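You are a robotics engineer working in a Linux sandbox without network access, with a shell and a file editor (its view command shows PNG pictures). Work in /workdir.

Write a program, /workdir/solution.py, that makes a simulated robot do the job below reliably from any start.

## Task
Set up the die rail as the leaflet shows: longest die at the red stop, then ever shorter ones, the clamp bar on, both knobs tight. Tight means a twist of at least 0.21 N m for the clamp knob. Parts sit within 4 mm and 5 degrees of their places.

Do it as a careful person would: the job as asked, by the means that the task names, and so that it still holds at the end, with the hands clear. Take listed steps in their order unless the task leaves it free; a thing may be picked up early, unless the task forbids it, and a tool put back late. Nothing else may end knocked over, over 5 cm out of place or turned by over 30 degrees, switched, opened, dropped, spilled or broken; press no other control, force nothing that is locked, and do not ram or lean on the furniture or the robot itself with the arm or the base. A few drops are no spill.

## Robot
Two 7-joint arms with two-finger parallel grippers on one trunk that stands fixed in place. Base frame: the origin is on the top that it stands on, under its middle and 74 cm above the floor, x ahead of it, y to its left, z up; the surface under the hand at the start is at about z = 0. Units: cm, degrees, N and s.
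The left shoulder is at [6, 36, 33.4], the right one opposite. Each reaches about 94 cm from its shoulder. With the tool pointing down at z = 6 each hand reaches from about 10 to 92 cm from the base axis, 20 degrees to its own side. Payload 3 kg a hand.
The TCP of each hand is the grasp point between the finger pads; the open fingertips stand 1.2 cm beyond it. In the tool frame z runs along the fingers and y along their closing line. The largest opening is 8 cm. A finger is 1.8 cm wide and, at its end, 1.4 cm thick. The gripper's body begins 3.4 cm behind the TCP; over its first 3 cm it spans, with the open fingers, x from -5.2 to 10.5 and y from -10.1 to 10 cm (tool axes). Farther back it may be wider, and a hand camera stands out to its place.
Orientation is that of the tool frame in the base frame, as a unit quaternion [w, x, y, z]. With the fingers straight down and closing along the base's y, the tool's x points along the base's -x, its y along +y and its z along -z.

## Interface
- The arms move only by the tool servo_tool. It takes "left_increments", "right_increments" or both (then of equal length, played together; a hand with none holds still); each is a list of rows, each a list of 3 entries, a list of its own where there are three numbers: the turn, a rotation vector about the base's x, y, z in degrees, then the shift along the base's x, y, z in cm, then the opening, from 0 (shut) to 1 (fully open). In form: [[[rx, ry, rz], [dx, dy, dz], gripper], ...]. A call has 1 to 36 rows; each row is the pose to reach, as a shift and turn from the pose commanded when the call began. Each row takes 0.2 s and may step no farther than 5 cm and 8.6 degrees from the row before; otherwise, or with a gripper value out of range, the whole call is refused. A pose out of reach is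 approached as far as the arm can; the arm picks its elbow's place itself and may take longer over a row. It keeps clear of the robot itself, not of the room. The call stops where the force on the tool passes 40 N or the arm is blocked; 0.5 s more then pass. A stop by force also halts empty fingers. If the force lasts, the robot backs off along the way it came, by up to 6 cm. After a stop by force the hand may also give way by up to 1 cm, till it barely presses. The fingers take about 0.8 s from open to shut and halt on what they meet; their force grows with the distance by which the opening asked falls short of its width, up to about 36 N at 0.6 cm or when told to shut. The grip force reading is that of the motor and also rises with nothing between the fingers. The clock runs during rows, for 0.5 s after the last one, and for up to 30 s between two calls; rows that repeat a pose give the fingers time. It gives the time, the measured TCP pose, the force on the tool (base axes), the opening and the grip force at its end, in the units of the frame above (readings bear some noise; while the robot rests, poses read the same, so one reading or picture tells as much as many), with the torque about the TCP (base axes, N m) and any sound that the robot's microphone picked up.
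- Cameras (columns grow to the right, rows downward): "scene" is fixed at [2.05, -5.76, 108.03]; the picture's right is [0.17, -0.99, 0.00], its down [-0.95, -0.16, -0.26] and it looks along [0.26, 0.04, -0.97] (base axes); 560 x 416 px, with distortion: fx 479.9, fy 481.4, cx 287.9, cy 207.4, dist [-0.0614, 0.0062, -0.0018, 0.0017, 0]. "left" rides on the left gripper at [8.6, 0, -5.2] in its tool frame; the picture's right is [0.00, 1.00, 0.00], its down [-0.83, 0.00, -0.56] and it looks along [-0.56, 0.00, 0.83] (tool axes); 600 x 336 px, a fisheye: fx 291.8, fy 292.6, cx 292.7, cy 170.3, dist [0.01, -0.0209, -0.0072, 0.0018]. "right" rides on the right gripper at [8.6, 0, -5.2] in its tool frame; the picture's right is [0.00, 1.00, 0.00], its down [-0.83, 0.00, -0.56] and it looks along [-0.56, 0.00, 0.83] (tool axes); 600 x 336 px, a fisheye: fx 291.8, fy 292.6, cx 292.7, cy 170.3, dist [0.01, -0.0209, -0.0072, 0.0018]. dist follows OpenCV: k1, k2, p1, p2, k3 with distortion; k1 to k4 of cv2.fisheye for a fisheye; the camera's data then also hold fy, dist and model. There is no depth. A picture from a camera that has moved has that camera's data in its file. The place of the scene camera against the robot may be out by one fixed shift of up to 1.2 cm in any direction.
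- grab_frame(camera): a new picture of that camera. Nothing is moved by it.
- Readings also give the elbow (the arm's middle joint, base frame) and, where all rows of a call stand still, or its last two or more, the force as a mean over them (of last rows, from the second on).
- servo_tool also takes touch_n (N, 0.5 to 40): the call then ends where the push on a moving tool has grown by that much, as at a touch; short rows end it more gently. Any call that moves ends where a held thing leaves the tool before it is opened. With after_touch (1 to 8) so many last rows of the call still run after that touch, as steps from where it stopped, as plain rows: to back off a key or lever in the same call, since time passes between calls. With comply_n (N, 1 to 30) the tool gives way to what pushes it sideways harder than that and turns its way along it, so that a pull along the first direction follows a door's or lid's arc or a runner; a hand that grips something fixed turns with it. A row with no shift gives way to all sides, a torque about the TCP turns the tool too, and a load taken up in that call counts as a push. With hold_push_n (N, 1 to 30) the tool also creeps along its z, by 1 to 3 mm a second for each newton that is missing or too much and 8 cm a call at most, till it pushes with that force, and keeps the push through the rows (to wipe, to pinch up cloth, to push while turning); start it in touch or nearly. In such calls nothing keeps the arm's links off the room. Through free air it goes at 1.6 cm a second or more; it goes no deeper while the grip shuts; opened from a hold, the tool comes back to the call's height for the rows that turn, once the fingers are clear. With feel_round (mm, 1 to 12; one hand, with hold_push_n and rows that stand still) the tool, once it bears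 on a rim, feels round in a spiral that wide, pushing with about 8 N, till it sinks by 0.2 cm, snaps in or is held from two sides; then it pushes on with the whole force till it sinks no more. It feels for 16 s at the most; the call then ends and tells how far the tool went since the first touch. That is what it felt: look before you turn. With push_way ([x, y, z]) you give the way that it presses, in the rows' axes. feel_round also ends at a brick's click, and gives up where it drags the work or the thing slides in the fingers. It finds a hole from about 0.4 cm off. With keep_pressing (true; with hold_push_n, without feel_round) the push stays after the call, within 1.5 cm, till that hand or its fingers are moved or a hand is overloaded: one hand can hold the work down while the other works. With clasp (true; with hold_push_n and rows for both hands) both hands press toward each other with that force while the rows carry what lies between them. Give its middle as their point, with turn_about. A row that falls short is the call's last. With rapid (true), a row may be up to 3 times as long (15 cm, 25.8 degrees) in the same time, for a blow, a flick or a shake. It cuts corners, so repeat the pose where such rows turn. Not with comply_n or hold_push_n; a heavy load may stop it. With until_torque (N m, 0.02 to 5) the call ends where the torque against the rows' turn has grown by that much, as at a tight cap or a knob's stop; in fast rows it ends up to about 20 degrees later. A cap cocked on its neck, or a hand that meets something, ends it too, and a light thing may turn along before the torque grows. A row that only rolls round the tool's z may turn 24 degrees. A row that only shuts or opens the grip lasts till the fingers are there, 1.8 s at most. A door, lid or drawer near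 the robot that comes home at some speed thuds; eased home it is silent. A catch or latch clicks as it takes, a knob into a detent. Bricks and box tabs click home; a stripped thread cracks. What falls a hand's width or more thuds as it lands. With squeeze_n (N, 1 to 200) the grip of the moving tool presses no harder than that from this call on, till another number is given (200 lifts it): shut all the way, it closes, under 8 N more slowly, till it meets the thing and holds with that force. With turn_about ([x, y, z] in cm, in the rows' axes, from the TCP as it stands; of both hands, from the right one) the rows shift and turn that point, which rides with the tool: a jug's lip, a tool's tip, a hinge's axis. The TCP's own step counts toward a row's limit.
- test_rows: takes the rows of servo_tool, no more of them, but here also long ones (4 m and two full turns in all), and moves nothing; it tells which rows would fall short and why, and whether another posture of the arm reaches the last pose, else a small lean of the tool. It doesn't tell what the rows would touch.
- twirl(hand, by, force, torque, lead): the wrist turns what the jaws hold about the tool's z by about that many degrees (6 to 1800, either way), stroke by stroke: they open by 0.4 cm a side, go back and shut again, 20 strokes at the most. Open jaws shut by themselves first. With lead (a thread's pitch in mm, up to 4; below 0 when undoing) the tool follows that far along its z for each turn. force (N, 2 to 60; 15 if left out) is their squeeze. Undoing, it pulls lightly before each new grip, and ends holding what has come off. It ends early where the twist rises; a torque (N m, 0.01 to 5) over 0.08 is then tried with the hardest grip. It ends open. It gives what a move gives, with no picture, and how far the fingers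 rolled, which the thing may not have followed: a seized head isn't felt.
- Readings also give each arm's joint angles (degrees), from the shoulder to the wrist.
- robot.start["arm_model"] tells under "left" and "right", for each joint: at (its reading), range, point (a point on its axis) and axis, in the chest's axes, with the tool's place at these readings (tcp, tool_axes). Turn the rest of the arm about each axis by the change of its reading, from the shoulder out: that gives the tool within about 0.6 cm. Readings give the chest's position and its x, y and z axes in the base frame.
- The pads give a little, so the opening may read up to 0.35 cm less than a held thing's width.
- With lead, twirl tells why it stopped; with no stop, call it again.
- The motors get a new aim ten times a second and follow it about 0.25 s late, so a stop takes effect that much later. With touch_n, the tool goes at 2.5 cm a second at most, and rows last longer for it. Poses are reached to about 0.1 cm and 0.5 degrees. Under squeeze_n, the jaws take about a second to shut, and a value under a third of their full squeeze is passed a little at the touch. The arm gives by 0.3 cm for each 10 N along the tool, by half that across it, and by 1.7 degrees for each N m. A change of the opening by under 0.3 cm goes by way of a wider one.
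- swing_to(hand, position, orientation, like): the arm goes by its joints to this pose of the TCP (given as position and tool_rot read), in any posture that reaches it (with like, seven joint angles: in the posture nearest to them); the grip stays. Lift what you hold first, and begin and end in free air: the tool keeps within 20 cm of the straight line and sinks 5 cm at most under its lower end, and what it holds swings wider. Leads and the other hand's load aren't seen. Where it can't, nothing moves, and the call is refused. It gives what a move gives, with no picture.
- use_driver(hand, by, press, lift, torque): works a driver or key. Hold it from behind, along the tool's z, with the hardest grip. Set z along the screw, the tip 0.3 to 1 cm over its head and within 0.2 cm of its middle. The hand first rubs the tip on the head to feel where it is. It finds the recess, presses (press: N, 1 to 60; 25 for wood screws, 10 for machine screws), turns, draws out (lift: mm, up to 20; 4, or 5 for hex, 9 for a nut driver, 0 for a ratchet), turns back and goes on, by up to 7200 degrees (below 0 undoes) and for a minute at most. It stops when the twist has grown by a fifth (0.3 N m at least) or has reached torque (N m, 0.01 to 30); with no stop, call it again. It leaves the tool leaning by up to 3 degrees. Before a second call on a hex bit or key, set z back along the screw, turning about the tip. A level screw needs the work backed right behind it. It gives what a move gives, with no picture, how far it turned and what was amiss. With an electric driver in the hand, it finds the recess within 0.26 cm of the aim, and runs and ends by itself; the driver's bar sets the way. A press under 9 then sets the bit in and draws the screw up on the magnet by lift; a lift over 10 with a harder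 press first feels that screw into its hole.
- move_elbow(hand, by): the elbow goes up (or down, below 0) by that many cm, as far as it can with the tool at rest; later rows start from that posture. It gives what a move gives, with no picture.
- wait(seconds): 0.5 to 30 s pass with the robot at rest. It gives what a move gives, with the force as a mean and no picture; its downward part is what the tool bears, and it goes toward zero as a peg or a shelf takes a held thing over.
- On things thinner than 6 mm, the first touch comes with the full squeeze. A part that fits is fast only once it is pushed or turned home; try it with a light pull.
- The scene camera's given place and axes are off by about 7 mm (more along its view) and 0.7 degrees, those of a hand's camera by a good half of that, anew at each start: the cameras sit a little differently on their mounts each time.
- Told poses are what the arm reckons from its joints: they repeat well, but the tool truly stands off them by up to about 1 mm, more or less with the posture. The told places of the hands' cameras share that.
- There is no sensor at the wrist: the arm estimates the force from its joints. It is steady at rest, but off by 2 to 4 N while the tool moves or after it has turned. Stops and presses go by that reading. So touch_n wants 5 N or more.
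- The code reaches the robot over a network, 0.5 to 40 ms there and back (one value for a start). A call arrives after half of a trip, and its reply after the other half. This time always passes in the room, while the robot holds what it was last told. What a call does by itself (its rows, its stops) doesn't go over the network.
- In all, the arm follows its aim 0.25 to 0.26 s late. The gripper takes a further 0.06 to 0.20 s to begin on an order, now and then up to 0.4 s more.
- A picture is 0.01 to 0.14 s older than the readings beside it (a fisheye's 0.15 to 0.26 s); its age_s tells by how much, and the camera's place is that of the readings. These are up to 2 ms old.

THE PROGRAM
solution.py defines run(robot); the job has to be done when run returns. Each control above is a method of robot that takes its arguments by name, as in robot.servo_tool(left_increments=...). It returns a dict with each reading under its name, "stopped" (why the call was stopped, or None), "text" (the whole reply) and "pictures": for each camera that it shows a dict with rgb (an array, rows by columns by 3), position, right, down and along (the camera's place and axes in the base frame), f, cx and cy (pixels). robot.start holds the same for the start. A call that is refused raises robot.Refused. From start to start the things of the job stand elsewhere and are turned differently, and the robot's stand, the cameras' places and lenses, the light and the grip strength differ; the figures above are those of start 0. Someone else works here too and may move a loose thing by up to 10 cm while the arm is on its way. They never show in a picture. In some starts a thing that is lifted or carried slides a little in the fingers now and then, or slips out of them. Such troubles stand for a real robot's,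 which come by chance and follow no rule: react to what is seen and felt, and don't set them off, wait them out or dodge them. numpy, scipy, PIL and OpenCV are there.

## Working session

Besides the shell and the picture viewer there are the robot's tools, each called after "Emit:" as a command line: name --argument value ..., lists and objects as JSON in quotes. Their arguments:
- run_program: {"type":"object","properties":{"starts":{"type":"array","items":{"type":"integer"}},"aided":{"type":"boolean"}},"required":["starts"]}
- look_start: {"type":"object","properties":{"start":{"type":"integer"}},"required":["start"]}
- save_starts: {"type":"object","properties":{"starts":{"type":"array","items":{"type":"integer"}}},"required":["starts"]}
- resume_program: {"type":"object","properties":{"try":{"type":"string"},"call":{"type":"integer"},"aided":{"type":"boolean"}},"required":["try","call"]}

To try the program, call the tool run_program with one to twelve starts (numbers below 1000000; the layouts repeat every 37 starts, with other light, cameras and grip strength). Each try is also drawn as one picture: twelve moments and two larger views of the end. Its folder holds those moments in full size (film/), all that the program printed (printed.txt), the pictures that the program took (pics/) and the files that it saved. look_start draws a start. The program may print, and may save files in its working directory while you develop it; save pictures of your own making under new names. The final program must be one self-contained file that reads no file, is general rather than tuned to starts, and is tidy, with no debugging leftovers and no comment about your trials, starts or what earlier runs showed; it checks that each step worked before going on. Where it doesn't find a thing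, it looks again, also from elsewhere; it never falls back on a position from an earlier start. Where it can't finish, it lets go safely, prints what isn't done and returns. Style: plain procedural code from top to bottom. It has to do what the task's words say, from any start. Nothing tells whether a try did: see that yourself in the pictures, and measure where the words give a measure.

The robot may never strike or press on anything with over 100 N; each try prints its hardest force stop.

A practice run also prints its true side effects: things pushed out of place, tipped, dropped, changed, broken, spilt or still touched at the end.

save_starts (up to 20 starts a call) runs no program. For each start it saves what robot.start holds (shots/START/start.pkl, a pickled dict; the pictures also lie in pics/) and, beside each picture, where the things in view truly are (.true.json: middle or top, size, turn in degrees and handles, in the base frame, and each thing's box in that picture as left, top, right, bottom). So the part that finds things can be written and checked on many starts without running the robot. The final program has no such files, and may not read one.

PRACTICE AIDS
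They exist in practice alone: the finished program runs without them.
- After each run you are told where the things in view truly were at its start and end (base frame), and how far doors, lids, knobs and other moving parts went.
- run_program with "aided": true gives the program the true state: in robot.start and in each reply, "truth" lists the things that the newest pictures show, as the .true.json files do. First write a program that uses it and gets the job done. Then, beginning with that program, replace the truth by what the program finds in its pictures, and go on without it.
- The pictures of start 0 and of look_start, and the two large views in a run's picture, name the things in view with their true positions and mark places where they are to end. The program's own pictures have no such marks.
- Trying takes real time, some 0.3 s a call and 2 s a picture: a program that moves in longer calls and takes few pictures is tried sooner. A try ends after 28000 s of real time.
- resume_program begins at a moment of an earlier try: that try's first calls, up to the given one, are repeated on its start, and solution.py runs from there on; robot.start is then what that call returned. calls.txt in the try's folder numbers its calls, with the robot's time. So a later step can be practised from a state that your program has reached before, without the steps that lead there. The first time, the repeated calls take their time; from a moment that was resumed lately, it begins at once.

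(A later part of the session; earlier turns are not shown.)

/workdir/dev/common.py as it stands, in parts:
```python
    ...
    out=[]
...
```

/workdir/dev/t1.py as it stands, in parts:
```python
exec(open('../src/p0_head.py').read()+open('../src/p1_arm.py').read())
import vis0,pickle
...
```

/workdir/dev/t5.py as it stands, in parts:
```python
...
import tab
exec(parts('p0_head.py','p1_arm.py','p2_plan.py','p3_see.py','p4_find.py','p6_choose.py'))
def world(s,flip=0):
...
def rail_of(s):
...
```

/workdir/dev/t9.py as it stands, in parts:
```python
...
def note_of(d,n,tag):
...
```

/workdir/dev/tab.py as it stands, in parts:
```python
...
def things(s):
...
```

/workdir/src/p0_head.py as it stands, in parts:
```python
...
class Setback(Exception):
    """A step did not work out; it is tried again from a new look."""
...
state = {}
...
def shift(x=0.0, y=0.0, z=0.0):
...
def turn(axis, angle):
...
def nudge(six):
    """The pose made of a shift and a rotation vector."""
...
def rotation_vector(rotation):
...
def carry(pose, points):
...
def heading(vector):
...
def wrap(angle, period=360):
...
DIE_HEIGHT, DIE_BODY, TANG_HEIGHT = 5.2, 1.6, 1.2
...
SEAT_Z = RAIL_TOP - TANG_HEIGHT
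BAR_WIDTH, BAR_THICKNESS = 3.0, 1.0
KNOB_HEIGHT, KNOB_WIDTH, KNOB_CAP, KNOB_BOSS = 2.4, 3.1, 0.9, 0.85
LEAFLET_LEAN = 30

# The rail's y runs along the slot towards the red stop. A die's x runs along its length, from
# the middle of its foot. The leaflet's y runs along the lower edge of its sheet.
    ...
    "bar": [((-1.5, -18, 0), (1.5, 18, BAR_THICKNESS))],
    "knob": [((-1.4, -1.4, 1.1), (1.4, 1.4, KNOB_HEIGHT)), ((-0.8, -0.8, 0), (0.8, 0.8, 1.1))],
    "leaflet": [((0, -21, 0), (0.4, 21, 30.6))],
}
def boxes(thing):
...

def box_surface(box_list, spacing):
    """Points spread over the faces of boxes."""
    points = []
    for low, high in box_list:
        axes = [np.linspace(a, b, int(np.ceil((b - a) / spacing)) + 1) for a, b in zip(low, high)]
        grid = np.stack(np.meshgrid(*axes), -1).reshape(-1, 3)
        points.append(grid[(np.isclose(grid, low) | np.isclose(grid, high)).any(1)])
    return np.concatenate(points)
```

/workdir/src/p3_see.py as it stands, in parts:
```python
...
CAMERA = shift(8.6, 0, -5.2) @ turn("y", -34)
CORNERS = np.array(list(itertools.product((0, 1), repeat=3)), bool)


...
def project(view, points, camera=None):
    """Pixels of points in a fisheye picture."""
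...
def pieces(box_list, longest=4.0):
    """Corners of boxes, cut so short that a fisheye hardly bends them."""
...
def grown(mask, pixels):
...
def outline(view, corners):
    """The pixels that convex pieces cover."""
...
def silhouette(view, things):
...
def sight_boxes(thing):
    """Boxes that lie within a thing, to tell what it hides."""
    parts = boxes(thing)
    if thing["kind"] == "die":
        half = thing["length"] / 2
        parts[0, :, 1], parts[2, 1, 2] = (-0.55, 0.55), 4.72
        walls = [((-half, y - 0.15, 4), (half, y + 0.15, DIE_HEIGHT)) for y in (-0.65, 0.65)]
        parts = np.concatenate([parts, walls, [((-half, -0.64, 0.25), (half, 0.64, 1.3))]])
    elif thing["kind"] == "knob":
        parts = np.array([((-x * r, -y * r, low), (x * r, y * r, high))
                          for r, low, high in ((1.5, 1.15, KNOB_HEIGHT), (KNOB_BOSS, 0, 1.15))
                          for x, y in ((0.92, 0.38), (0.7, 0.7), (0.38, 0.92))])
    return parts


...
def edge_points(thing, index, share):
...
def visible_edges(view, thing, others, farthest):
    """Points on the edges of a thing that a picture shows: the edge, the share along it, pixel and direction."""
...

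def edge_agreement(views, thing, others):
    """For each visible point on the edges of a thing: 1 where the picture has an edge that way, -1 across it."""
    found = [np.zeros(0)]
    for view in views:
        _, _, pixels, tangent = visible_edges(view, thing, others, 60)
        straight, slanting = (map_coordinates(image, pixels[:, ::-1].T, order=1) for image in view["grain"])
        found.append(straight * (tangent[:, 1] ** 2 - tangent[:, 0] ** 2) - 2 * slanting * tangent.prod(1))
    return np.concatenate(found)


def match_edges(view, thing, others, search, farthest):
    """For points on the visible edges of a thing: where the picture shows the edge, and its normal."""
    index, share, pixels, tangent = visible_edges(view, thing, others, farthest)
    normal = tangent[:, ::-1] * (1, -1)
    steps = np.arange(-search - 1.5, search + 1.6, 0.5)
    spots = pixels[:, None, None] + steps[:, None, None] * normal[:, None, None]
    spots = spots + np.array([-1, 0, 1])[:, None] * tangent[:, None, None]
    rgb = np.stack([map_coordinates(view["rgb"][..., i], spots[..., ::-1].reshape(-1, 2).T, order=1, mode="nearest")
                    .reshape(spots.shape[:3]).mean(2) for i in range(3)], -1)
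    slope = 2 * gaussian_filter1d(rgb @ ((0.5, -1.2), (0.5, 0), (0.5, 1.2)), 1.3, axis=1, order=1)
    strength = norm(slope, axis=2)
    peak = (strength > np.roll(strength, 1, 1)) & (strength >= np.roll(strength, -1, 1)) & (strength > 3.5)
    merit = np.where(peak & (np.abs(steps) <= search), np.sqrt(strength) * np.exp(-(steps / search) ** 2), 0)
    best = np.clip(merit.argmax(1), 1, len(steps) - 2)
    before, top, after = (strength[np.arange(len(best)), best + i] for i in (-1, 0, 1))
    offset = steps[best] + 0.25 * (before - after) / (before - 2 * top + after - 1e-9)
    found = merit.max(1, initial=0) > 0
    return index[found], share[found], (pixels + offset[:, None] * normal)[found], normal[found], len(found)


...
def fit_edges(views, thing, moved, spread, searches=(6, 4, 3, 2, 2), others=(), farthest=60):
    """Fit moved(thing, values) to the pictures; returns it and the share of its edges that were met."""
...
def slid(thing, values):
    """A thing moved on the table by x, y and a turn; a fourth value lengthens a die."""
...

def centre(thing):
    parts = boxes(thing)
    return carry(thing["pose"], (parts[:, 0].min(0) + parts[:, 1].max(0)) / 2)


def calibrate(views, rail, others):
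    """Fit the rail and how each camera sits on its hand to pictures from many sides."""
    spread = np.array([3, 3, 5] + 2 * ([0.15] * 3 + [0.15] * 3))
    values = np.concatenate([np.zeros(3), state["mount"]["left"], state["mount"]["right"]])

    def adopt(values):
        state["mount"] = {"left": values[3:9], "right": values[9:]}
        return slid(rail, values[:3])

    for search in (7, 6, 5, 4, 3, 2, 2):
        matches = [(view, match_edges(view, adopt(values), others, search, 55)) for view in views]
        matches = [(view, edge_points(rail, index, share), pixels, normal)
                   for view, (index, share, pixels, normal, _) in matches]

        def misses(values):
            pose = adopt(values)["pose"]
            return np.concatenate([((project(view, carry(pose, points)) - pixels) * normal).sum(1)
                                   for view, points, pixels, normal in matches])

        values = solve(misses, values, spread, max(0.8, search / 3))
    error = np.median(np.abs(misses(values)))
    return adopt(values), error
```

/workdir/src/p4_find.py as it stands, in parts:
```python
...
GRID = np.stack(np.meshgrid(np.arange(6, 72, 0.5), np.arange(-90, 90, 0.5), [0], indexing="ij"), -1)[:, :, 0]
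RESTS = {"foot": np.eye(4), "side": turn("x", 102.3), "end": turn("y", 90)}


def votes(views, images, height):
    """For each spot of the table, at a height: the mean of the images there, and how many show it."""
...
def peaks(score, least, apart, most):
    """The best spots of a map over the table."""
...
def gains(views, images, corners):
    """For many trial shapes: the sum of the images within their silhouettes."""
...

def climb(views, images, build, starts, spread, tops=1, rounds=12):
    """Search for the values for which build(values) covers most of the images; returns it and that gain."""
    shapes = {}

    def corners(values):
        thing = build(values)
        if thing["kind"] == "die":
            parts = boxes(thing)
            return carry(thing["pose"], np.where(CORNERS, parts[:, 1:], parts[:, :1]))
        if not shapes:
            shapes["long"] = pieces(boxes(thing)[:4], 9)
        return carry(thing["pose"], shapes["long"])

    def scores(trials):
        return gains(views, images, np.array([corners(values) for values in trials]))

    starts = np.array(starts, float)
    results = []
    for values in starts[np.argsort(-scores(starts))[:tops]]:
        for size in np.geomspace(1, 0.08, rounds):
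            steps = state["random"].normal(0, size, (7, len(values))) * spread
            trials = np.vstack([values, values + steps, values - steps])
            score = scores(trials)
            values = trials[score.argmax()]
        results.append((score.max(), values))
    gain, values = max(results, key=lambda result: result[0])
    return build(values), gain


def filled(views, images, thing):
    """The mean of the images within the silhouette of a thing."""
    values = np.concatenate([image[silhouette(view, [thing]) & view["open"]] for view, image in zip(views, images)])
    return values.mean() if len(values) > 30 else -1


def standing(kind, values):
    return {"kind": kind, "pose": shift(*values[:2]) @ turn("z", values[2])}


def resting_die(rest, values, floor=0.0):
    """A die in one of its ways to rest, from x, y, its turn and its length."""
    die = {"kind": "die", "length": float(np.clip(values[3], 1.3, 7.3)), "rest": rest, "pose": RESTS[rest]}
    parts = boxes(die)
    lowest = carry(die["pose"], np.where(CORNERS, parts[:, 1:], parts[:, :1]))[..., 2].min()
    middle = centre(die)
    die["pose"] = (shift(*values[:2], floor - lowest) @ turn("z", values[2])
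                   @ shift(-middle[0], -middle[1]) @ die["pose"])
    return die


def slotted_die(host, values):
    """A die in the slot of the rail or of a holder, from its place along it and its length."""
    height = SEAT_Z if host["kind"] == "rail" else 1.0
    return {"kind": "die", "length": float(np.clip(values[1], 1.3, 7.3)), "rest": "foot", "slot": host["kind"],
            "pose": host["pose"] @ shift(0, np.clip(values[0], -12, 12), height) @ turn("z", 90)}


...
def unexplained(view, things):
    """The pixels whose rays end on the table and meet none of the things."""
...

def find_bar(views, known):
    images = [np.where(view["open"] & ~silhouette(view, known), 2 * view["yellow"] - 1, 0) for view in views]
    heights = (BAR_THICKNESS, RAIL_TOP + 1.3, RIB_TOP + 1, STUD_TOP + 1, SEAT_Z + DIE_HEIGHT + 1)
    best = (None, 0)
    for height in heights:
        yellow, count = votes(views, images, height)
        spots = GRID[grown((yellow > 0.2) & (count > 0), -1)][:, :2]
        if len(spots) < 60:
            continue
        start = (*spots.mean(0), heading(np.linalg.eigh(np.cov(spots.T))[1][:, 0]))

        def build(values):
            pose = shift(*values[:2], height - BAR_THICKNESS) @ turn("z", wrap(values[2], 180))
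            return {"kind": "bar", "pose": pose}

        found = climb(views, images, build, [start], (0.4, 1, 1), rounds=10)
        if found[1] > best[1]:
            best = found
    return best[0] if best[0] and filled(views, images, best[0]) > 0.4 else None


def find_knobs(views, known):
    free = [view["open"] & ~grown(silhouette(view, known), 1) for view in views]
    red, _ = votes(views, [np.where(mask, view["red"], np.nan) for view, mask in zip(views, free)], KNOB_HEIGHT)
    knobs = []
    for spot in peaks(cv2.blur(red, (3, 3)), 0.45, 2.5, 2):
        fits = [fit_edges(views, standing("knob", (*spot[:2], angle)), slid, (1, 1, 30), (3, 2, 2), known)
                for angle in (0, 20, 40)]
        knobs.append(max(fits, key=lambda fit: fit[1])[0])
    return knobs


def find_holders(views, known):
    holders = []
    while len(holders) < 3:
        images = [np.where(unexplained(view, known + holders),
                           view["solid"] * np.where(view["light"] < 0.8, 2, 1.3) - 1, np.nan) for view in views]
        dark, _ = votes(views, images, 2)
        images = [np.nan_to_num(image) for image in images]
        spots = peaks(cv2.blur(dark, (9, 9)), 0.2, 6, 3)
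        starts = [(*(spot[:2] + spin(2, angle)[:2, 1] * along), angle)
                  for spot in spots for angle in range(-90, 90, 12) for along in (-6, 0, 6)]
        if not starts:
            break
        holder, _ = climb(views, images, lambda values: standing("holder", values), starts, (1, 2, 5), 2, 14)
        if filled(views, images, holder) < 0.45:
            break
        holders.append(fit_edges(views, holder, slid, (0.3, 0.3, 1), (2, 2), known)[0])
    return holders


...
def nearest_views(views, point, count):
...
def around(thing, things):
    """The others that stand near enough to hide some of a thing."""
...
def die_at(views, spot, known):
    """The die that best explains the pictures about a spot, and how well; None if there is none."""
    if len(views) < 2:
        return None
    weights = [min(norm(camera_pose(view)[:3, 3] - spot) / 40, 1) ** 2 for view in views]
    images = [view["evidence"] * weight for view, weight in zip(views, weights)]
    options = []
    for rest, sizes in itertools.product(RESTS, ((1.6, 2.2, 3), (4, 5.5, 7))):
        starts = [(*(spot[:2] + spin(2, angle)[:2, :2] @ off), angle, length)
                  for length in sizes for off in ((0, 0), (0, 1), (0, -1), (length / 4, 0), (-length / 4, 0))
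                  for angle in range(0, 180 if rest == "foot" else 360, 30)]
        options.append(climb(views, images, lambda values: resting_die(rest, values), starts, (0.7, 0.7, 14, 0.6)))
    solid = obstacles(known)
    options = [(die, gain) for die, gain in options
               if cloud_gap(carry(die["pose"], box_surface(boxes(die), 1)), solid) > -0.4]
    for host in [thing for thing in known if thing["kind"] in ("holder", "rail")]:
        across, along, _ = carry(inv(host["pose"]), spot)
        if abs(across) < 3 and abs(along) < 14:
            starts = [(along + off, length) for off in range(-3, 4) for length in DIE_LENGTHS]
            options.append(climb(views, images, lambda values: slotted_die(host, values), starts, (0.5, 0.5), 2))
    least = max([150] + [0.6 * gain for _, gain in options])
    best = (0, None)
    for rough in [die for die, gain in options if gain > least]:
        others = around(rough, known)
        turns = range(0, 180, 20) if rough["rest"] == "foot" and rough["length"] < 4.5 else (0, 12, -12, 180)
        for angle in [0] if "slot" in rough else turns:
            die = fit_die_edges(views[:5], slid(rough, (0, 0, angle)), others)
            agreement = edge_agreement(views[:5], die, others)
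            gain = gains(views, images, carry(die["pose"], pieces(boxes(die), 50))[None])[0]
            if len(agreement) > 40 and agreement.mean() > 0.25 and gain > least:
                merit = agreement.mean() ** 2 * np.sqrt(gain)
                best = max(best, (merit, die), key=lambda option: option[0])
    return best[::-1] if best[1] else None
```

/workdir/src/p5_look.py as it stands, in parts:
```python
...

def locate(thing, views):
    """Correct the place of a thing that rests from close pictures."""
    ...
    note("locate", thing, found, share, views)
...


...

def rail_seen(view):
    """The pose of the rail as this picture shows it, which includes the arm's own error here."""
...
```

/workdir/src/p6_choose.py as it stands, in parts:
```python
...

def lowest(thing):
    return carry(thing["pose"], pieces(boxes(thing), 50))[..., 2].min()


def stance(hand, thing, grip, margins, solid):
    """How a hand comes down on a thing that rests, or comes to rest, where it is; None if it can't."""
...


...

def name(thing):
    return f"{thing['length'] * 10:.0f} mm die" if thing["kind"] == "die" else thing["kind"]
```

```bash
cd /workdir; grep -A12 '^PLAN bar' runs/012_start21/log.txt | cut -c1-150; cd dev; python3 - <<'E'
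from t5 import *
for s in range(37):
    r=rail_of(s); b=[t for t in tab.things(s) if t['name']=='clamp bar']
    print(s,np.round(r) if r is not None else None,[(t['centre'][:2],wrap(t['yaw']-90,180)) for t in b],end=' | ' if s%2==0 else '\n')
E
```

```text
PLAN bar left w 3.0 open 5.6 at [-0.   0.   1.4] lean 0 0 costs 2.6 0.8 goal
   . swing_to 385.7  r [42.55, -45.84, 61.7] F[-3.0, 2.4, -3.0] M[0.0, -0.18, 0.15] w2.58 J[-14, -28, 0, 105, 0, 100, -15] 
   . servo_tool 387.0  l [42.55, 45.84, 61.63] F[-5.5, -4.4, 7.0] M[0.17, -0.15, -0.6] w5.59 J[-14, -28, 0, 105, 0, 100, -15] 
   . swing_to 390.0  l [18.49, 2.34, 12.35] F[-0.6, -0.4, 0.6] M[-0.05, 0.06, -0.01] w5.59 J[62, -6, 8, 164, 1, 22, -19] 
locate s47 bar moved [0.12 0.24 0.  ] [ 0.   0.  -0.2] share 1.0 at [18.62  2.54  0.5 ] 2.1 | err [0.02 0.24 0.  ] -88.0 0
   . servo_tool 392.2  l [18.62, 2.55, 7.89] F[-2.0, -1.4, -0.2] M[0.16, 0.04, 0.14] w5.59 J[61, 4, 8, 163, -1, 12, -18] 
   . servo_tool 395.6 {'touch_n': 9} l [18.6, 2.53, 1.39] F[0.7, 1.3, 0.2] M[-0.2, -0.13, -0.05] w5.59 J[67, 20, 0, 160, -9, 1, -11] 
   . servo_tool 396.9  l [18.6, 2.54, 1.38] F[0.9, 0.6, 0.2] M[-0.08, -0.13, -0.03] w2.98 J[67, 20, 0, 160, -9, 1, -11] 
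   . servo_tool 398.2  l [18.62, 2.52, 2.89] F[0.6, 1.0, -3.3] M[-0.21, -0.02, -0.12] w2.98 J[66, 16, 1, 161, -9, 3, -12] 
   . servo_tool 399.7  l [18.59, 2.57, 12.42] F[-0.4, 0.2, -3.6] M[-0.16, -0.06, 0.02] w2.98 J[61, -6, 9, 164, 2, 22, -20] 
   . swing_to 401.3  l [34.0, 0.01, 12.41] F[-0.3, 1.2, -3.1] M[-0.22, -0.25, -0.2] w2.98 J[36, 8, 15, 146, -4, 26, -35] 
hold s48 bar moved [-0.01  0.02  0.11] [-0.  -0.4  0. ] share 1.0 at [ 3.398e+01 -1.000e-02  1.144e+01] -0.1 | err [ 0.08  0.19 -0.06] -90.0 0
   . servo_tool 404.4 {'touch_n': 10} l [33.91, -0.0, 9.46] F[1.0, 0.0, -1.4] M[0.05, 0.12, 0.16] w2.98 J[34, 13, 16, 146, -10, 23, -30] 
0 [35. -1.] [([15.1, -2.4], -7.0)] | 1 [34.  0.] [([20.7, 4.1], -6.0)]
2 [34. -1.] [([23.2, -4.7], -1.0)] | 3 [34.  2.] [([26.0, -4.1], 0.0)]
4 [34.  0.] [([14.2, -6.4], -1.0)] | 5 [ 36. -21.] [([23.5, -18.4], 8.0)]
6 [34.  4.] [] | 7 [32.  2.] [([19.5, 9.5], -3.0)]
8 [30.  4.] [([11.6, 2.4], 8.0)] | 9 [34.  5.] [([23.7, 9.0], -7.0)]
10 [33.  1.] [([19.6, 0.1], -3.0)] | 11 [33. -0.] [([22.4, -8.1], -3.0)]
12 [36. -0.] [([13.5, -7.0], 5.0)] | 13 [33. 10.] [([17.9, 17.6], -2.0)]
14 [35.  9.] [([21.5, 6.6], 12.0)] | 15 [34. -4.] [([14.9, -6.9], -15.0)]
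16 [34.  2.] [([15.3, -3.9], -13.0)] | 17 [35.  4.] []
18 [34. -1.] [([25.4, 7.5], 0.0)] | 19 [ 35. -19.] [([20.2, -17.8], 9.0)]
20 [36. -2.] [([21.2, 1.8], 13.0)] | 21 [34.  1.] [([18.6, 2.3], 2.0)]
22 [27. -3.] [([16.6, -3.5], -6.0)] | 23 [34. -0.] [([26.1, 1.2], 1.0)]
24 [33. -4.] [([18.5, 2.1], -23.0)] | 25 [35. -5.] [([21.4, -11.2], -3.0)]
26 [ 35. -21.] [([21.0, -25.6], -7.0)] | 27 [35. -1.] [([21.8, 0.3], 8.0)]
28 [34. -0.] [([17.6, -5.3], 14.0)] | 29 [ 34. -19.] [([15.5, -13.4], 1.0)]
30 [34. 11.] [([13.9, 8.4], 2.0)] | 31 [35.  0.] [([12.3, 1.8], -9.0)]
32 [33.  1.] [([21.6, 0.8], -1.0)] | 33 [34. -0.] [([12.9, 1.9], -12.0)]
34 [32. -1.] [([14.1, -6.6], -8.0)] | 35 [34. 20.] [([24.9, 23.0], -5.0)]
36 [34. -6.] [([20.5, -7.8], -1.0)] | 
```

```bash
cd /workdir; cp -r src src_v1; python3 - <<'E'
def sub(p,a,b,n=1):
    s=open(p).read(); assert a in s,(p,a); open(p,'w').write(s.replace(a,b) if n==0 else s.replace(a,b,n))
def cut(p,a,b,new):
    s=open(p).read(); i=s.index(a); j=s.index(b,i) if b else len(s); open(p,'w').write(s[:i]+new+s[j:])
sub('src/p0_head.py','''    "knob": [((-1.4, -1.4, 1.1), (1.4, 1.4, KNOB_HEIGHT)), ((-0.8, -0.8, 0), (0.8, 0.8, 1.1))],
''','''    "knob": [((-x * radius, -y * radius, low), (x * radius, y * radius, high))
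             for radius, low, high in ((1.58, 1.15, KNOB_HEIGHT), (KNOB_BOSS, 0, 1.15))
             for x, y in ((0.7, 0.7), (0.92, 0.38), (0.38, 0.92))],
''')
cut('src/p3_see.py','''    elif thing["kind"] == "knob":
        parts = np.array''','    return parts','')
cut('src/p3_see.py','def edge_agreement','def match_edges','''def agreement(views, thing, others):
    """How well the pictures show the edges of a thing: 1 if they have them all, about 0 by chance."""
    found = [np.zeros(0)]
    for view in views:
        _, _, pixels, tangent = visible_edges(view, thing, others, 60)
        straight, slanting = (map_coordinates(image, pixels[:, ::-1].T, order=1) for image in view["grain"])
        found.append(straight * (tangent[:, 1] ** 2 - tangent[:, 0] ** 2) - 2 * slanting * tangent.prod(1))
    found = np.concatenate(found)
    return found.sum() / max(len(found), 40)


def best_offset(view, trials, offsets, others):
    """Of some trial things, each at many offsets: the one whose edges lie best on those of a picture."""
    grain = np.dstack([cv2.GaussianBlur(image * view["open"], (0, 0), 1.2) for image in view["grain"]])
    best = (-np.inf, trials[0])
    for thing in trials:
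        index, share, _, tangent = (part[::2] for part in visible_edges(view, thing, others, 60))
        pixels = project(view, carry(thing["pose"], edge_points(thing, index, share)) + offsets[:, None])
        columns, rows = np.moveaxis(np.clip(np.round(pixels).astype(int), 0, np.array(grain.shape[1::-1]) - 1), 2, 0)
        wanted = np.stack([tangent[:, 1] ** 2 - tangent[:, 0] ** 2, -2 * tangent.prod(1)], 1)
        scores = (grain[rows, columns] * wanted).sum((1, 2)) / max(len(index), 20)
        if scores.max() > best[0]:
            best = (scores.max(), {**thing, "pose": shift(*offsets[scores.argmax()]) @ thing["pose"]})
    return best[1]


def lattice(*axes):
    return np.array(list(itertools.product(*axes)), float)


''')
cut('src/p5_look.py','def locate(','def rail_seen','''def locate(thing, view):
    """Correct the place of a thing that rests from a close picture."""
    others, steps = around(thing, state["things"]), np.arange(-0.8, 0.81, 0.1)
    turns = (0, 4, -4, 8, -8, 12, -12) if thing["kind"] == "die" else (0,)
    rough = best_offset(view, [slid(thing, (0, 0, angle)) for angle in turns], lattice(steps, steps, [0]), others)
    fits = [fit_edges([view], start, slid, (1, 1, 10), (6, 4, 3, 2, 2), others)[0] for start in (thing, rough)]
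    merit, found = max([(agreement([view], fit, others), fit) for fit in fits], key=lambda option: option[0])
    note("locate", thing, found, merit, [view])
    if merit < 0.3:
        raise Setback(f"the {name(thing)} is not where it was")
    thing["pose"] = found["pose"]


def check_hold(hand, view):
    """Correct how the held thing sits in the fingers; returns whether it could be made out."""
    def moved(thing, values):
        return {**thing, "pose": view["tool"] @ nudge(values) @ inv(view["tool"]) @ thing["pose"]}

    thing = state["held"][hand]
    meant = {**thing, "pose": view["tool"] @ thing["in_hand"]}
    offsets = lattice(np.arange(-1, 1.01, 0.08), [0], np.arange(-0.8, 1.6, 0.08)) @ view["tool"][:3, :3].T
    rough = best_offset(view, [moved(meant, (0, 0, 0, 0, tilt, 0)) for tilt in range(-30, 31, 3)], offsets, [])
    fits = [fit_edges([view], start, moved, (0.06, 0.05, 0.06, 0.4, 1, 0.1), (6, 4, 3, 2, 2))[0]
            for start in (meant, rough)]
    merits = [agreement([view], fit, []) for fit in fits]
    found = fits[int(merits[1] > merits[0] + 0.04)]
    note("hold", meant, found, merits, [view])
    if max(merits) > 0.35:
        thing["in_hand"] = inv(view["tool"]) @ found["pose"]
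    return max(merits) > 0.35


''')
sub('src/p4_find.py','''            agreement = edge_agreement(views[:5], die, others)
''','''            edged = agreement(views[:5], die, others)
''')
sub('src/p4_find.py','''            if len(agreement) > 40 and agreement.mean() > 0.25 and gain > least:
                merit = agreement.mean() ** 2 * np.sqrt(gain)
                best = max(best, (merit, die), key=lambda option: option[0])
''','''            if edged > 0.25 and gain > least:
                best = max(best, (edged ** 2 * np.sqrt(gain), die), key=lambda option: option[0])
''')
E
cd dev; cat > t11.py <<'E'
from t9 import *
import re
res=[]
def note(tag,thing,found,m,views): res.append((found,m))
R=np.random.default_rng(1)
for d in sys.argv[1:]:
  for fn in sorted(glob.glob(f'../runs/{d}/f*.pkl')):
    n,tag=re.search(r'f(\d+)(\w+)\.pkl',fn).groups(); n=int(n)
    if tag not in('locate','hold'): continue
    f,v=note_of(d,n,tag); th=f['thing']; true=f['found']; t0=time.time(); out=[]
    state['things']=[t for t in state['things'] if not(t['kind']==th['kind'] and t.get('length')==th.get('length') and (th['kind']!='knob' or norm(centre(t)-centre(th))<1))]
    if tag=='locate':
        for off in (0,0.5,2,5):
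            a=R.uniform(0,6.3); t=slid(true,(off*np.cos(a),off*np.sin(a),R.uniform(-8,8)*(off>0)*(th['kind']=='die')))
            try: locate(t,v)
            except Setback: pass
            out.append(f"{res[-1][1]:.2f}/{norm(centre(res[-1][0])-centre(true)):.2f}")
        if th['kind']=='die':
            out.append('L'+str([round(float(fit_edges([v],slid(true,(0,0,0,dl)),slid,(1,1,10,1),(8,6,4,3,2,2),around(true,state['things']))[0]['length']-true['length']),2) for dl in(0,.5,-.5)]))
    else:
        for k in range(4):
            x=np.array([R.uniform(-.7,.7),0,R.uniform(-1,.3),0,R.uniform(-15,15),0])*(k>0)
            t={**true,'in_hand':inv(nudge(x))@inv(v['tool'])@true['pose'] if k%2 else nudge(x)@inv(v['tool'])@true['pose']}; state['held'][v['hand']]=t
            check_hold(v['hand'],v); fo,m=res[-1]; e=inv(true['pose'])@fo['pose']
            out.append(f"{m[0]:.2f},{m[1]:.2f}/{norm(e[:3,3]):.2f},{norm(rotation_vector(e)):.0f}")
    print(d[:3],n,tag,name(th)[:5],*out,f'{(time.time()-t0)/4:.1f}s')
E
python3 t11.py 012_start21 015_start21
```

```text
Traceback (most recent call last):
  File "/workdir/dev/t11.py", line 17, in <module>
    out.append(f"{res[-1][1]:.2f}/{norm(centre(res[-1][0])-centre(true)):.2f}")
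                  ~~~^^^^
IndexError: list index out of range
```

```bash
cd /workdir/dev; sed -i 's/^R=np.random.default_rng(1)/import t4; t4.note=note\nR=np.random.default_rng(1)/' t11.py; python3 t11.py 012_start21 015_start21
```

```text
012 19 locate 70 mm 0.77/0.00 0.77/0.00 0.58/1.14 0.51/4.08 L[-0.01, -0.01, -0.01] 0.1s
012 20 hold 70 mm 0.54,0.55/0.05,1 -0.03,0.55/0.06,1 0.22,0.55/0.06,1 0.09,0.55/0.06,1 0.2s
012 21 hold 70 mm 0.49,0.48/0.05,1 0.29,0.50/0.06,1 0.19,0.50/0.06,1 0.08,0.48/0.05,1 0.2s
012 23 locate 50 mm 0.68/0.00 0.68/0.00 0.42/1.26 0.08/3.63 L[-0.05, -0.05, -0.05] 0.1s
012 24 hold 50 mm 0.59,0.58/0.05,0 0.58,0.59/0.07,1 0.42,0.59/0.06,1 0.42,0.58/0.08,0 0.2s
012 25 hold 50 mm 0.51,0.50/0.01,0 0.34,0.50/0.22,2 0.34,0.51/0.05,1 0.24,0.50/0.07,0 0.2s
012 27 locate 40 mm 0.67/0.00 0.67/0.00 0.19/1.90 0.07/4.02 L[-0.03, -0.03, -0.03] 0.1s
012 28 hold 40 mm 0.62,0.62/0.02,0 0.36,0.63/0.09,1 0.41,0.62/0.14,1 0.42,0.61/0.13,1 0.2s
012 29 hold 40 mm 0.57,0.57/0.03,0 0.20,0.57/0.01,0 0.29,0.57/0.01,0 0.18,0.57/0.04,0 0.2s
012 31 locate 30 mm 0.71/0.00 0.71/0.00 0.27/1.22 0.00/4.98 L[-0.05, -0.05, -0.05] 0.1s
012 32 hold 30 mm 0.47,0.49/0.04,1 0.19,0.49/0.06,1 -0.01,0.44/0.03,1 0.31,0.49/0.05,1 0.2s
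012 33 hold 30 mm 0.45,0.46/0.03,0 0.35,0.47/0.09,1 0.21,0.45/0.08,0 0.12,0.46/0.05,0 0.2s
012 35 locate 25 mm 0.68/0.00 0.68/0.00 0.08/1.81 0.03/4.87 L[-0.02, -0.02, -0.02] 0.1s
012 36 hold 25 mm 0.47,0.49/0.03,1 0.10,0.48/0.06,1 0.07,0.48/0.07,1 0.17,0.47/0.06,1 0.2s
012 37 hold 25 mm 0.37,0.38/0.03,0 0.07,0.38/0.08,1 0.11,0.37/0.04,0 0.06,0.38/0.08,1 0.2s
012 39 locate 20 mm 0.58/0.00 0.58/0.00 0.10/2.00 0.01/4.97 L[-0.04, -0.04, -0.04] 0.1s
012 40 hold 20 mm 0.55,0.56/0.03,0 0.24,0.56/0.25,1 0.21,0.50/2.35,21 0.36,0.55/0.04,1 0.1s
012 41 hold 20 mm 0.47,0.47/0.02,0 0.07,0.46/1.97,19 0.04,0.44/0.25,0 0.42,0.47/2.15,19 0.1s
012 43 locate 15 mm 0.70/0.00 0.70/0.00 0.23/1.42 0.13/5.26 L[0.01, 0.01, 0.01] 0.1s
012 44 hold 15 mm 0.69,0.70/0.02,0 0.42,0.69/0.03,1 0.33,0.69/0.02,1 0.23,0.70/0.07,1 0.1s
012 45 hold 15 mm 0.65,0.65/0.02,0 0.06,0.66/0.12,1 0.31,0.65/0.03,1 0.13,0.65/0.03,0 0.1s
012 47 locate bar 0.97/0.00 0.97/0.00 0.29/0.58 0.22/4.52 0.1s
012 48 hold bar 0.96,0.96/0.02,0 0.27,0.95/0.45,0 0.60,0.96/0.60,0 0.22,0.96/0.96,0 0.2s
012 49 locate bar 0.93/0.00 0.93/0.00 0.75/1.87 0.42/5.24 0.1s
012 50 locate bar 0.92/0.00 0.92/0.00 0.26/1.87 0.70/5.24 0.1s
012 51 hold bar 0.73,0.86/0.80,3 0.26,0.55/11.44,40 0.52,0.84/0.52,2 0.22,0.87/0.61,2 0.1s
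012 52 hold bar 0.74,0.85/0.31,1 0.06,0.86/0.43,2 0.17,0.89/0.94,4 0.28,0.85/0.37,1 0.1s
012 53 locate knob 0.88/0.03 0.88/0.03 0.24/2.18 0.01/5.46 0.0s
015 101 locate knob 0.88/0.04 0.88/0.04 0.23/2.22 0.05/3.97 0.0s
015 102 hold knob 0.92,0.93/0.03,1 0.02,0.94/0.10,1 0.32,0.92/0.09,1 0.05,0.92/0.18,1 0.1s
015 103 hold knob 0.92,0.94/0.03,1 0.33,0.94/0.08,2 0.14,0.91/0.15,0 0.39,0.94/0.13,2 0.1s
015 106 locate knob 0.87/0.01 0.87/0.01 0.09/2.17 0.02/5.19 0.0s
015 107 hold knob 0.89,0.88/0.10,1 0.55,0.84/0.10,1 0.56,0.89/0.12,1 0.02,0.89/0.12,1 0.1s
```

```bash
cd /workdir; cat > dev/ed.py <<'E'
def sub(p,a,b):
    p='/workdir/src/'+p; s=open(p).read(); assert s.count(a)==1,(p,a,s.count(a)); open(p,'w').write(s.replace(a,b))
def cut(p,a,b,new):
    p='/workdir/src/'+p; s=open(p).read(); i=s.index(a); j=s.index(b,i) if b else len(s); open(p,'w').write(s[:i]+new+s[j:])
E
cd dev; python3 - <<'E'
from ed import *
cut('p3_see.py','def best_offset','def lattice','''def best_offset(view, trials, offsets, others):
    """Of some trial things, each at many offsets: the one whose edges lie best on those of a picture.

    Earlier trials and smaller offsets are slightly preferred.
    """
    grain = np.dstack([cv2.GaussianBlur(image * view["open"], (0, 0), 1.2) for image in view["grain"]])
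    best = (-np.inf, trials[0])
    for rank, thing in enumerate(trials):
        index, share, _, tangent = (part[::2] for part in visible_edges(view, thing, others, 60))
        pixels = project(view, carry(thing["pose"], edge_points(thing, index, share)) + offsets[:, None])
        columns, rows = np.moveaxis(np.clip(np.round(pixels).astype(int), 0, np.array(grain.shape[1::-1]) - 1), 2, 0)
        wanted = np.stack([tangent[:, 1] ** 2 - tangent[:, 0] ** 2, -2 * tangent.prod(1)], 1)
        scores = (grain[rows, columns] * wanted).sum((1, 2)) / max(len(index), 20)
        scores -= 0.005 * rank + 0.02 * norm(offsets, axis=1)
        if scores.max() > best[0]:
            best = (scores.max(), {**thing, "pose": shift(*offsets[scores.argmax()]) @ thing["pose"]})
    return best[1]


''')
# ---- finding
sub('p4_find.py','''RESTS = {"foot": np.eye(4), "side": turn("x", 102.3), "end": turn("y", 90)}
''','''RESTS = {"die": {"foot": np.eye(4), "side": turn("x", 102.3), "end": turn("y", 90), "head": turn("x", 180)},
         "knob": {"foot": np.eye(4), "side": turn("y", 90), "head": turn("x", 180)},
         "bar": {"foot": np.eye(4), "side": turn("y", 90)}}
''')
cut('p4_find.py','''    shapes = {}

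    def corners''','    def scores','''    def corners(values):
        thing = build(values)
        return carry(thing["pose"], cut if len(cut) > 6 else box_corners(thing))

    cut = pieces(boxes(build(np.array(starts[0], float)))[:4], 9)
    if build(np.array(starts[0], float))["kind"] in ("bar", "holder"):
        cut = np.concatenate([cut, cut[:0]])

''')
cut('p4_find.py','def climb','def filled','''def climb(views, images, build, starts, spread, tops=1, rounds=12):
    """Search for the values for which build(values) covers most of the images; returns it and that gain."""
    starts = np.array(starts, float)
    first = build(starts[0])
    long_parts = None if first["kind"] in ("die", "knob") else pieces(boxes(first)[:4], 9)

    def scores(trials):
        things = [build(values) for values in trials]
        return gains(views, images, np.array([
            carry(thing["pose"], box_corners(thing) if long_parts is None else long_parts) for thing in things]))

    results = []
    for values in starts[np.argsort(-scores(starts))[:tops]]:
        for size in np.geomspace(1, 0.08, rounds):
            steps = state["random"].normal(0, size, (7, len(values))) * spread
            trials = np.vstack([values, values + steps, values - steps])
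            score = scores(trials)
            values = trials[score.argmax()]
        results.append((score.max(), values))
    gain, values = max(results, key=lambda result: result[0])
    return build(values), gain


''')
cut('p4_find.py','def resting_die','def slotted_die','''def resting(thing, rotation, x, y, floor=0.0):
    """A thing, turned so, with its middle over x and y and its lowest corner on a floor."""
    turned = {**thing, "pose": rotation}
    middle = centre(turned)
    return {**thing, "pose": shift(x - middle[0], y - middle[1], floor - lowest(turned)) @ rotation}


def resting_die(rest, values, floor=0.0):
    """A die in one of its ways to rest, from x, y, its turn and its length."""
    die = {"kind": "die", "length": float(np.clip(values[3], 1.3, 7.3))}
    return resting(die, turn("z", values[2]) @ RESTS["die"][rest], *values[:2], floor)


''')
sub('p4_find.py','''7.3)), "rest": "foot", "slot": host["kind"],''','''7.3)), "slot": True,''')
sub('p0_head.py','''def box_surface(''','''def box_corners(thing):
    parts = boxes(thing)
    return np.where(CORNERS, parts[:, 1:], parts[:, :1])


def centre(thing):
    parts = boxes(thing)
    return carry(thing["pose"], (parts[:, 0].min(0) + parts[:, 1].max(0)) / 2)


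def lowest(thing):
    return carry(thing["pose"], box_corners(thing))[..., 2].min()


def upright(thing):
    return thing["pose"][2, 2] > 0.9


def name(thing):
    return f"{thing['length'] * 10:.0f} mm die" if thing["kind"] == "die" else thing["kind"]


def box_surface(''')
sub('p0_head.py','LEAFLET_LEAN = 30\n','LEAFLET_LEAN = 30\nCORNERS = np.array(list(itertools.product((0, 1), repeat=3)), bool)\n')
sub('p3_see.py','CORNERS = np.array(list(itertools.product((0, 1), repeat=3)), bool)\n','')
cut('p3_see.py','def centre(','def calibrate','')
cut('p6_choose.py','def lowest(','def stance','')
cut('p6_choose.py','\n\ndef name(',None,'')
cut('p4_find.py','def find_bar','def find_holders','''def find_bar(views, known):
    """The bar, flat on the table as a rule; after a setback it may lie on other things, and askew."""
    def moved(thing, values):
        return {**thing, "pose": thing["pose"] @ nudge(values)}

    mirrors = [thing for thing in known if thing["kind"] in ("die", "leaflet")]
    images = [view["open"] * np.where(silhouette(view, mirrors), 0.3, 1) * (2 * view["yellow"] - 1) for view in views]
    options = []
    for height in (0, 1.5, 3, 4.5, 5.6, SEAT_Z + DIE_HEIGHT) if state["setbacks"] else (0,):
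        yellow, count = votes(views, images, height + BAR_THICKNESS)
        _, labels, sizes, _ = cv2.connectedComponentsWithStats(((yellow > 0.1) & (count > 0)).astype(np.uint8))
        if len(sizes) > 1 and sizes[1:, 4].max() > 60:
            spots = GRID[labels == 1 + sizes[1:, 4].argmax()][:, :2]
            start = (*spots.mean(0), heading(np.linalg.eigh(np.cov(spots.T))[1][:, 0]))
            options.append(climb(views, images, lambda values: standing("bar", values, height), [start], (0.4, 1.5, 1)))
    if not options:
        return None
    bar, gain = max(options, key=lambda option: option[1])
    if state["setbacks"]:
        askew, more = climb(views, images, lambda values: moved(bar, values), [np.zeros(6)], (0.4, 1, 0.6, 3, 15, 1), 1, 25)
        askew, _ = fit_edges(views, askew, moved, (0.5, 0.5, 0.5, 2, 10, 1), (4, 3, 2, 2), known)
        if lowest(bar) > 0.1 or (more > 1.03 * gain and centre(askew)[2] > 0.9):
            bar = askew
    return bar if filled(views, images, bar) > 0.3 else None


def find_upright_knobs(views, known):
    free = [view["open"] & ~grown(silhouette(view, known), 1) for view in views]
    red, _ = votes(views, [np.where(mask, view["red"], np.nan) for view, mask in zip(views, free)], KNOB_HEIGHT)
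    knobs = [fit_edges(views, standing("knob", (*spot[:2], 0)), slid, (1, 1, 0.01), (3, 2, 2), known)[0]
             for spot in peaks(cv2.blur(red, (3, 3)), 0.45, 2.5, 3)]
    return [knob for knob in knobs if agreement(nearest_views(views, centre(knob), 4), knob, known) > 0.4]


def find_fallen_knob(views, known):
    """A knob on its side or on its head, by its dark outline."""
    images = [np.where(unexplained(view, known), view["solid"] * np.where(view["light"] < 1, 2, 1.2) - 1, 0)
              for view in views]
    dark, count = votes(views, images, 1.3)
    best = (None, 0)
    for spot in peaks(np.where(state["table"] > 0, cv2.blur(dark * count, (3, 3)), 0), 0.8, 3, 3):
        near = nearest_views(views, spot, 6)
        near_images = [image for other in near for view, image in zip(views, images) if view is other]
        for rest in RESTS["knob"].values():
            def build(values):
                return resting({"kind": "knob"}, turn("z", values[2]) @ rest, *values[:2])

            found = climb(near, near_images, build, [(*spot[:2], yaw) for yaw in range(0, 360, 20)], (0.6, 0.6, 15), 3)
            if found[1] > best[1] and filled(near, near_images, found[0]) > 0.4:
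                best = found
    return best[0]


''')
sub('p4_find.py','''def standing(kind, values):
    return {"kind": kind, "pose": shift(*values[:2]) @ turn("z", values[2])}''','''def standing(kind, values, height=0.0):
    return {"kind": kind, "pose": shift(*values[:2], height) @ turn("z", values[2])}''')
sub('p4_find.py','''    for rest, sizes in itertools.product(RESTS, ((1.6, 2.2, 3), (4, 5.5, 7))):''','''    rests = list(RESTS["die"])[:4 if state["setbacks"] else 3]
    for rest, sizes in itertools.product(rests, ((1.6, 2.2, 3), (4, 5.5, 7))):''')
sub('p4_find.py','''range(0, 180 if rest == "foot" else 360, 30)''','''range(0, 180 if rest in ("foot", "head") else 360, 30)''')
sub('p4_find.py','''rough["rest"] == "foot" and rough["length"] < 4.5''','''upright(rough) and rough["length"] < 4.5''')
sub('p4_find.py','''carry(die["pose"], pieces(boxes(die), 50))[None]''','''carry(die["pose"], box_corners(die))[None]''')
E
grep -n 'rest"\]\|"rest"\|\.get(.rest\|edge_agreement' ../src/*.py *.py | cut -c1-140
```

```text
dbg.py:50:        for t in state['things']: log('  ', name(t), t.get('rest', ''), t.get('slot', ''), centre(t).round(2), round(heading(t['po
t10.py:7:    dd=inv(v['tool'])@found['pose']@inv(ih); print(d,n,round(sh,2),dd[:3,3].round(2),rotation_vector(dd).round(1),edge_agreement([v
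t4.py:31:        dy=wrap(heading(k['pose'][:,0])-tt['yaw']+(90 if k['kind'] in('bar','holder') else 0),60 if k['kind']=='knob' else 90 if k.
t4.py:33:        if bad: out.append(f"   {k['kind']} {k.get('rest','')} {k.get('slot','')} L{k.get('length',0):.2f} {e.round(2)} dyaw {dy:.1
t7.py:10:        f,sh=fit_edges(vs,slid(k,(0.05,0.05,a,-0.2)),slid,(0.3,0.3,10,0.3),(3,2,2),O); g=edge_agreement(vs,f,O)
t8.py:15:        a=edge_agreement([v],rail,[])
```

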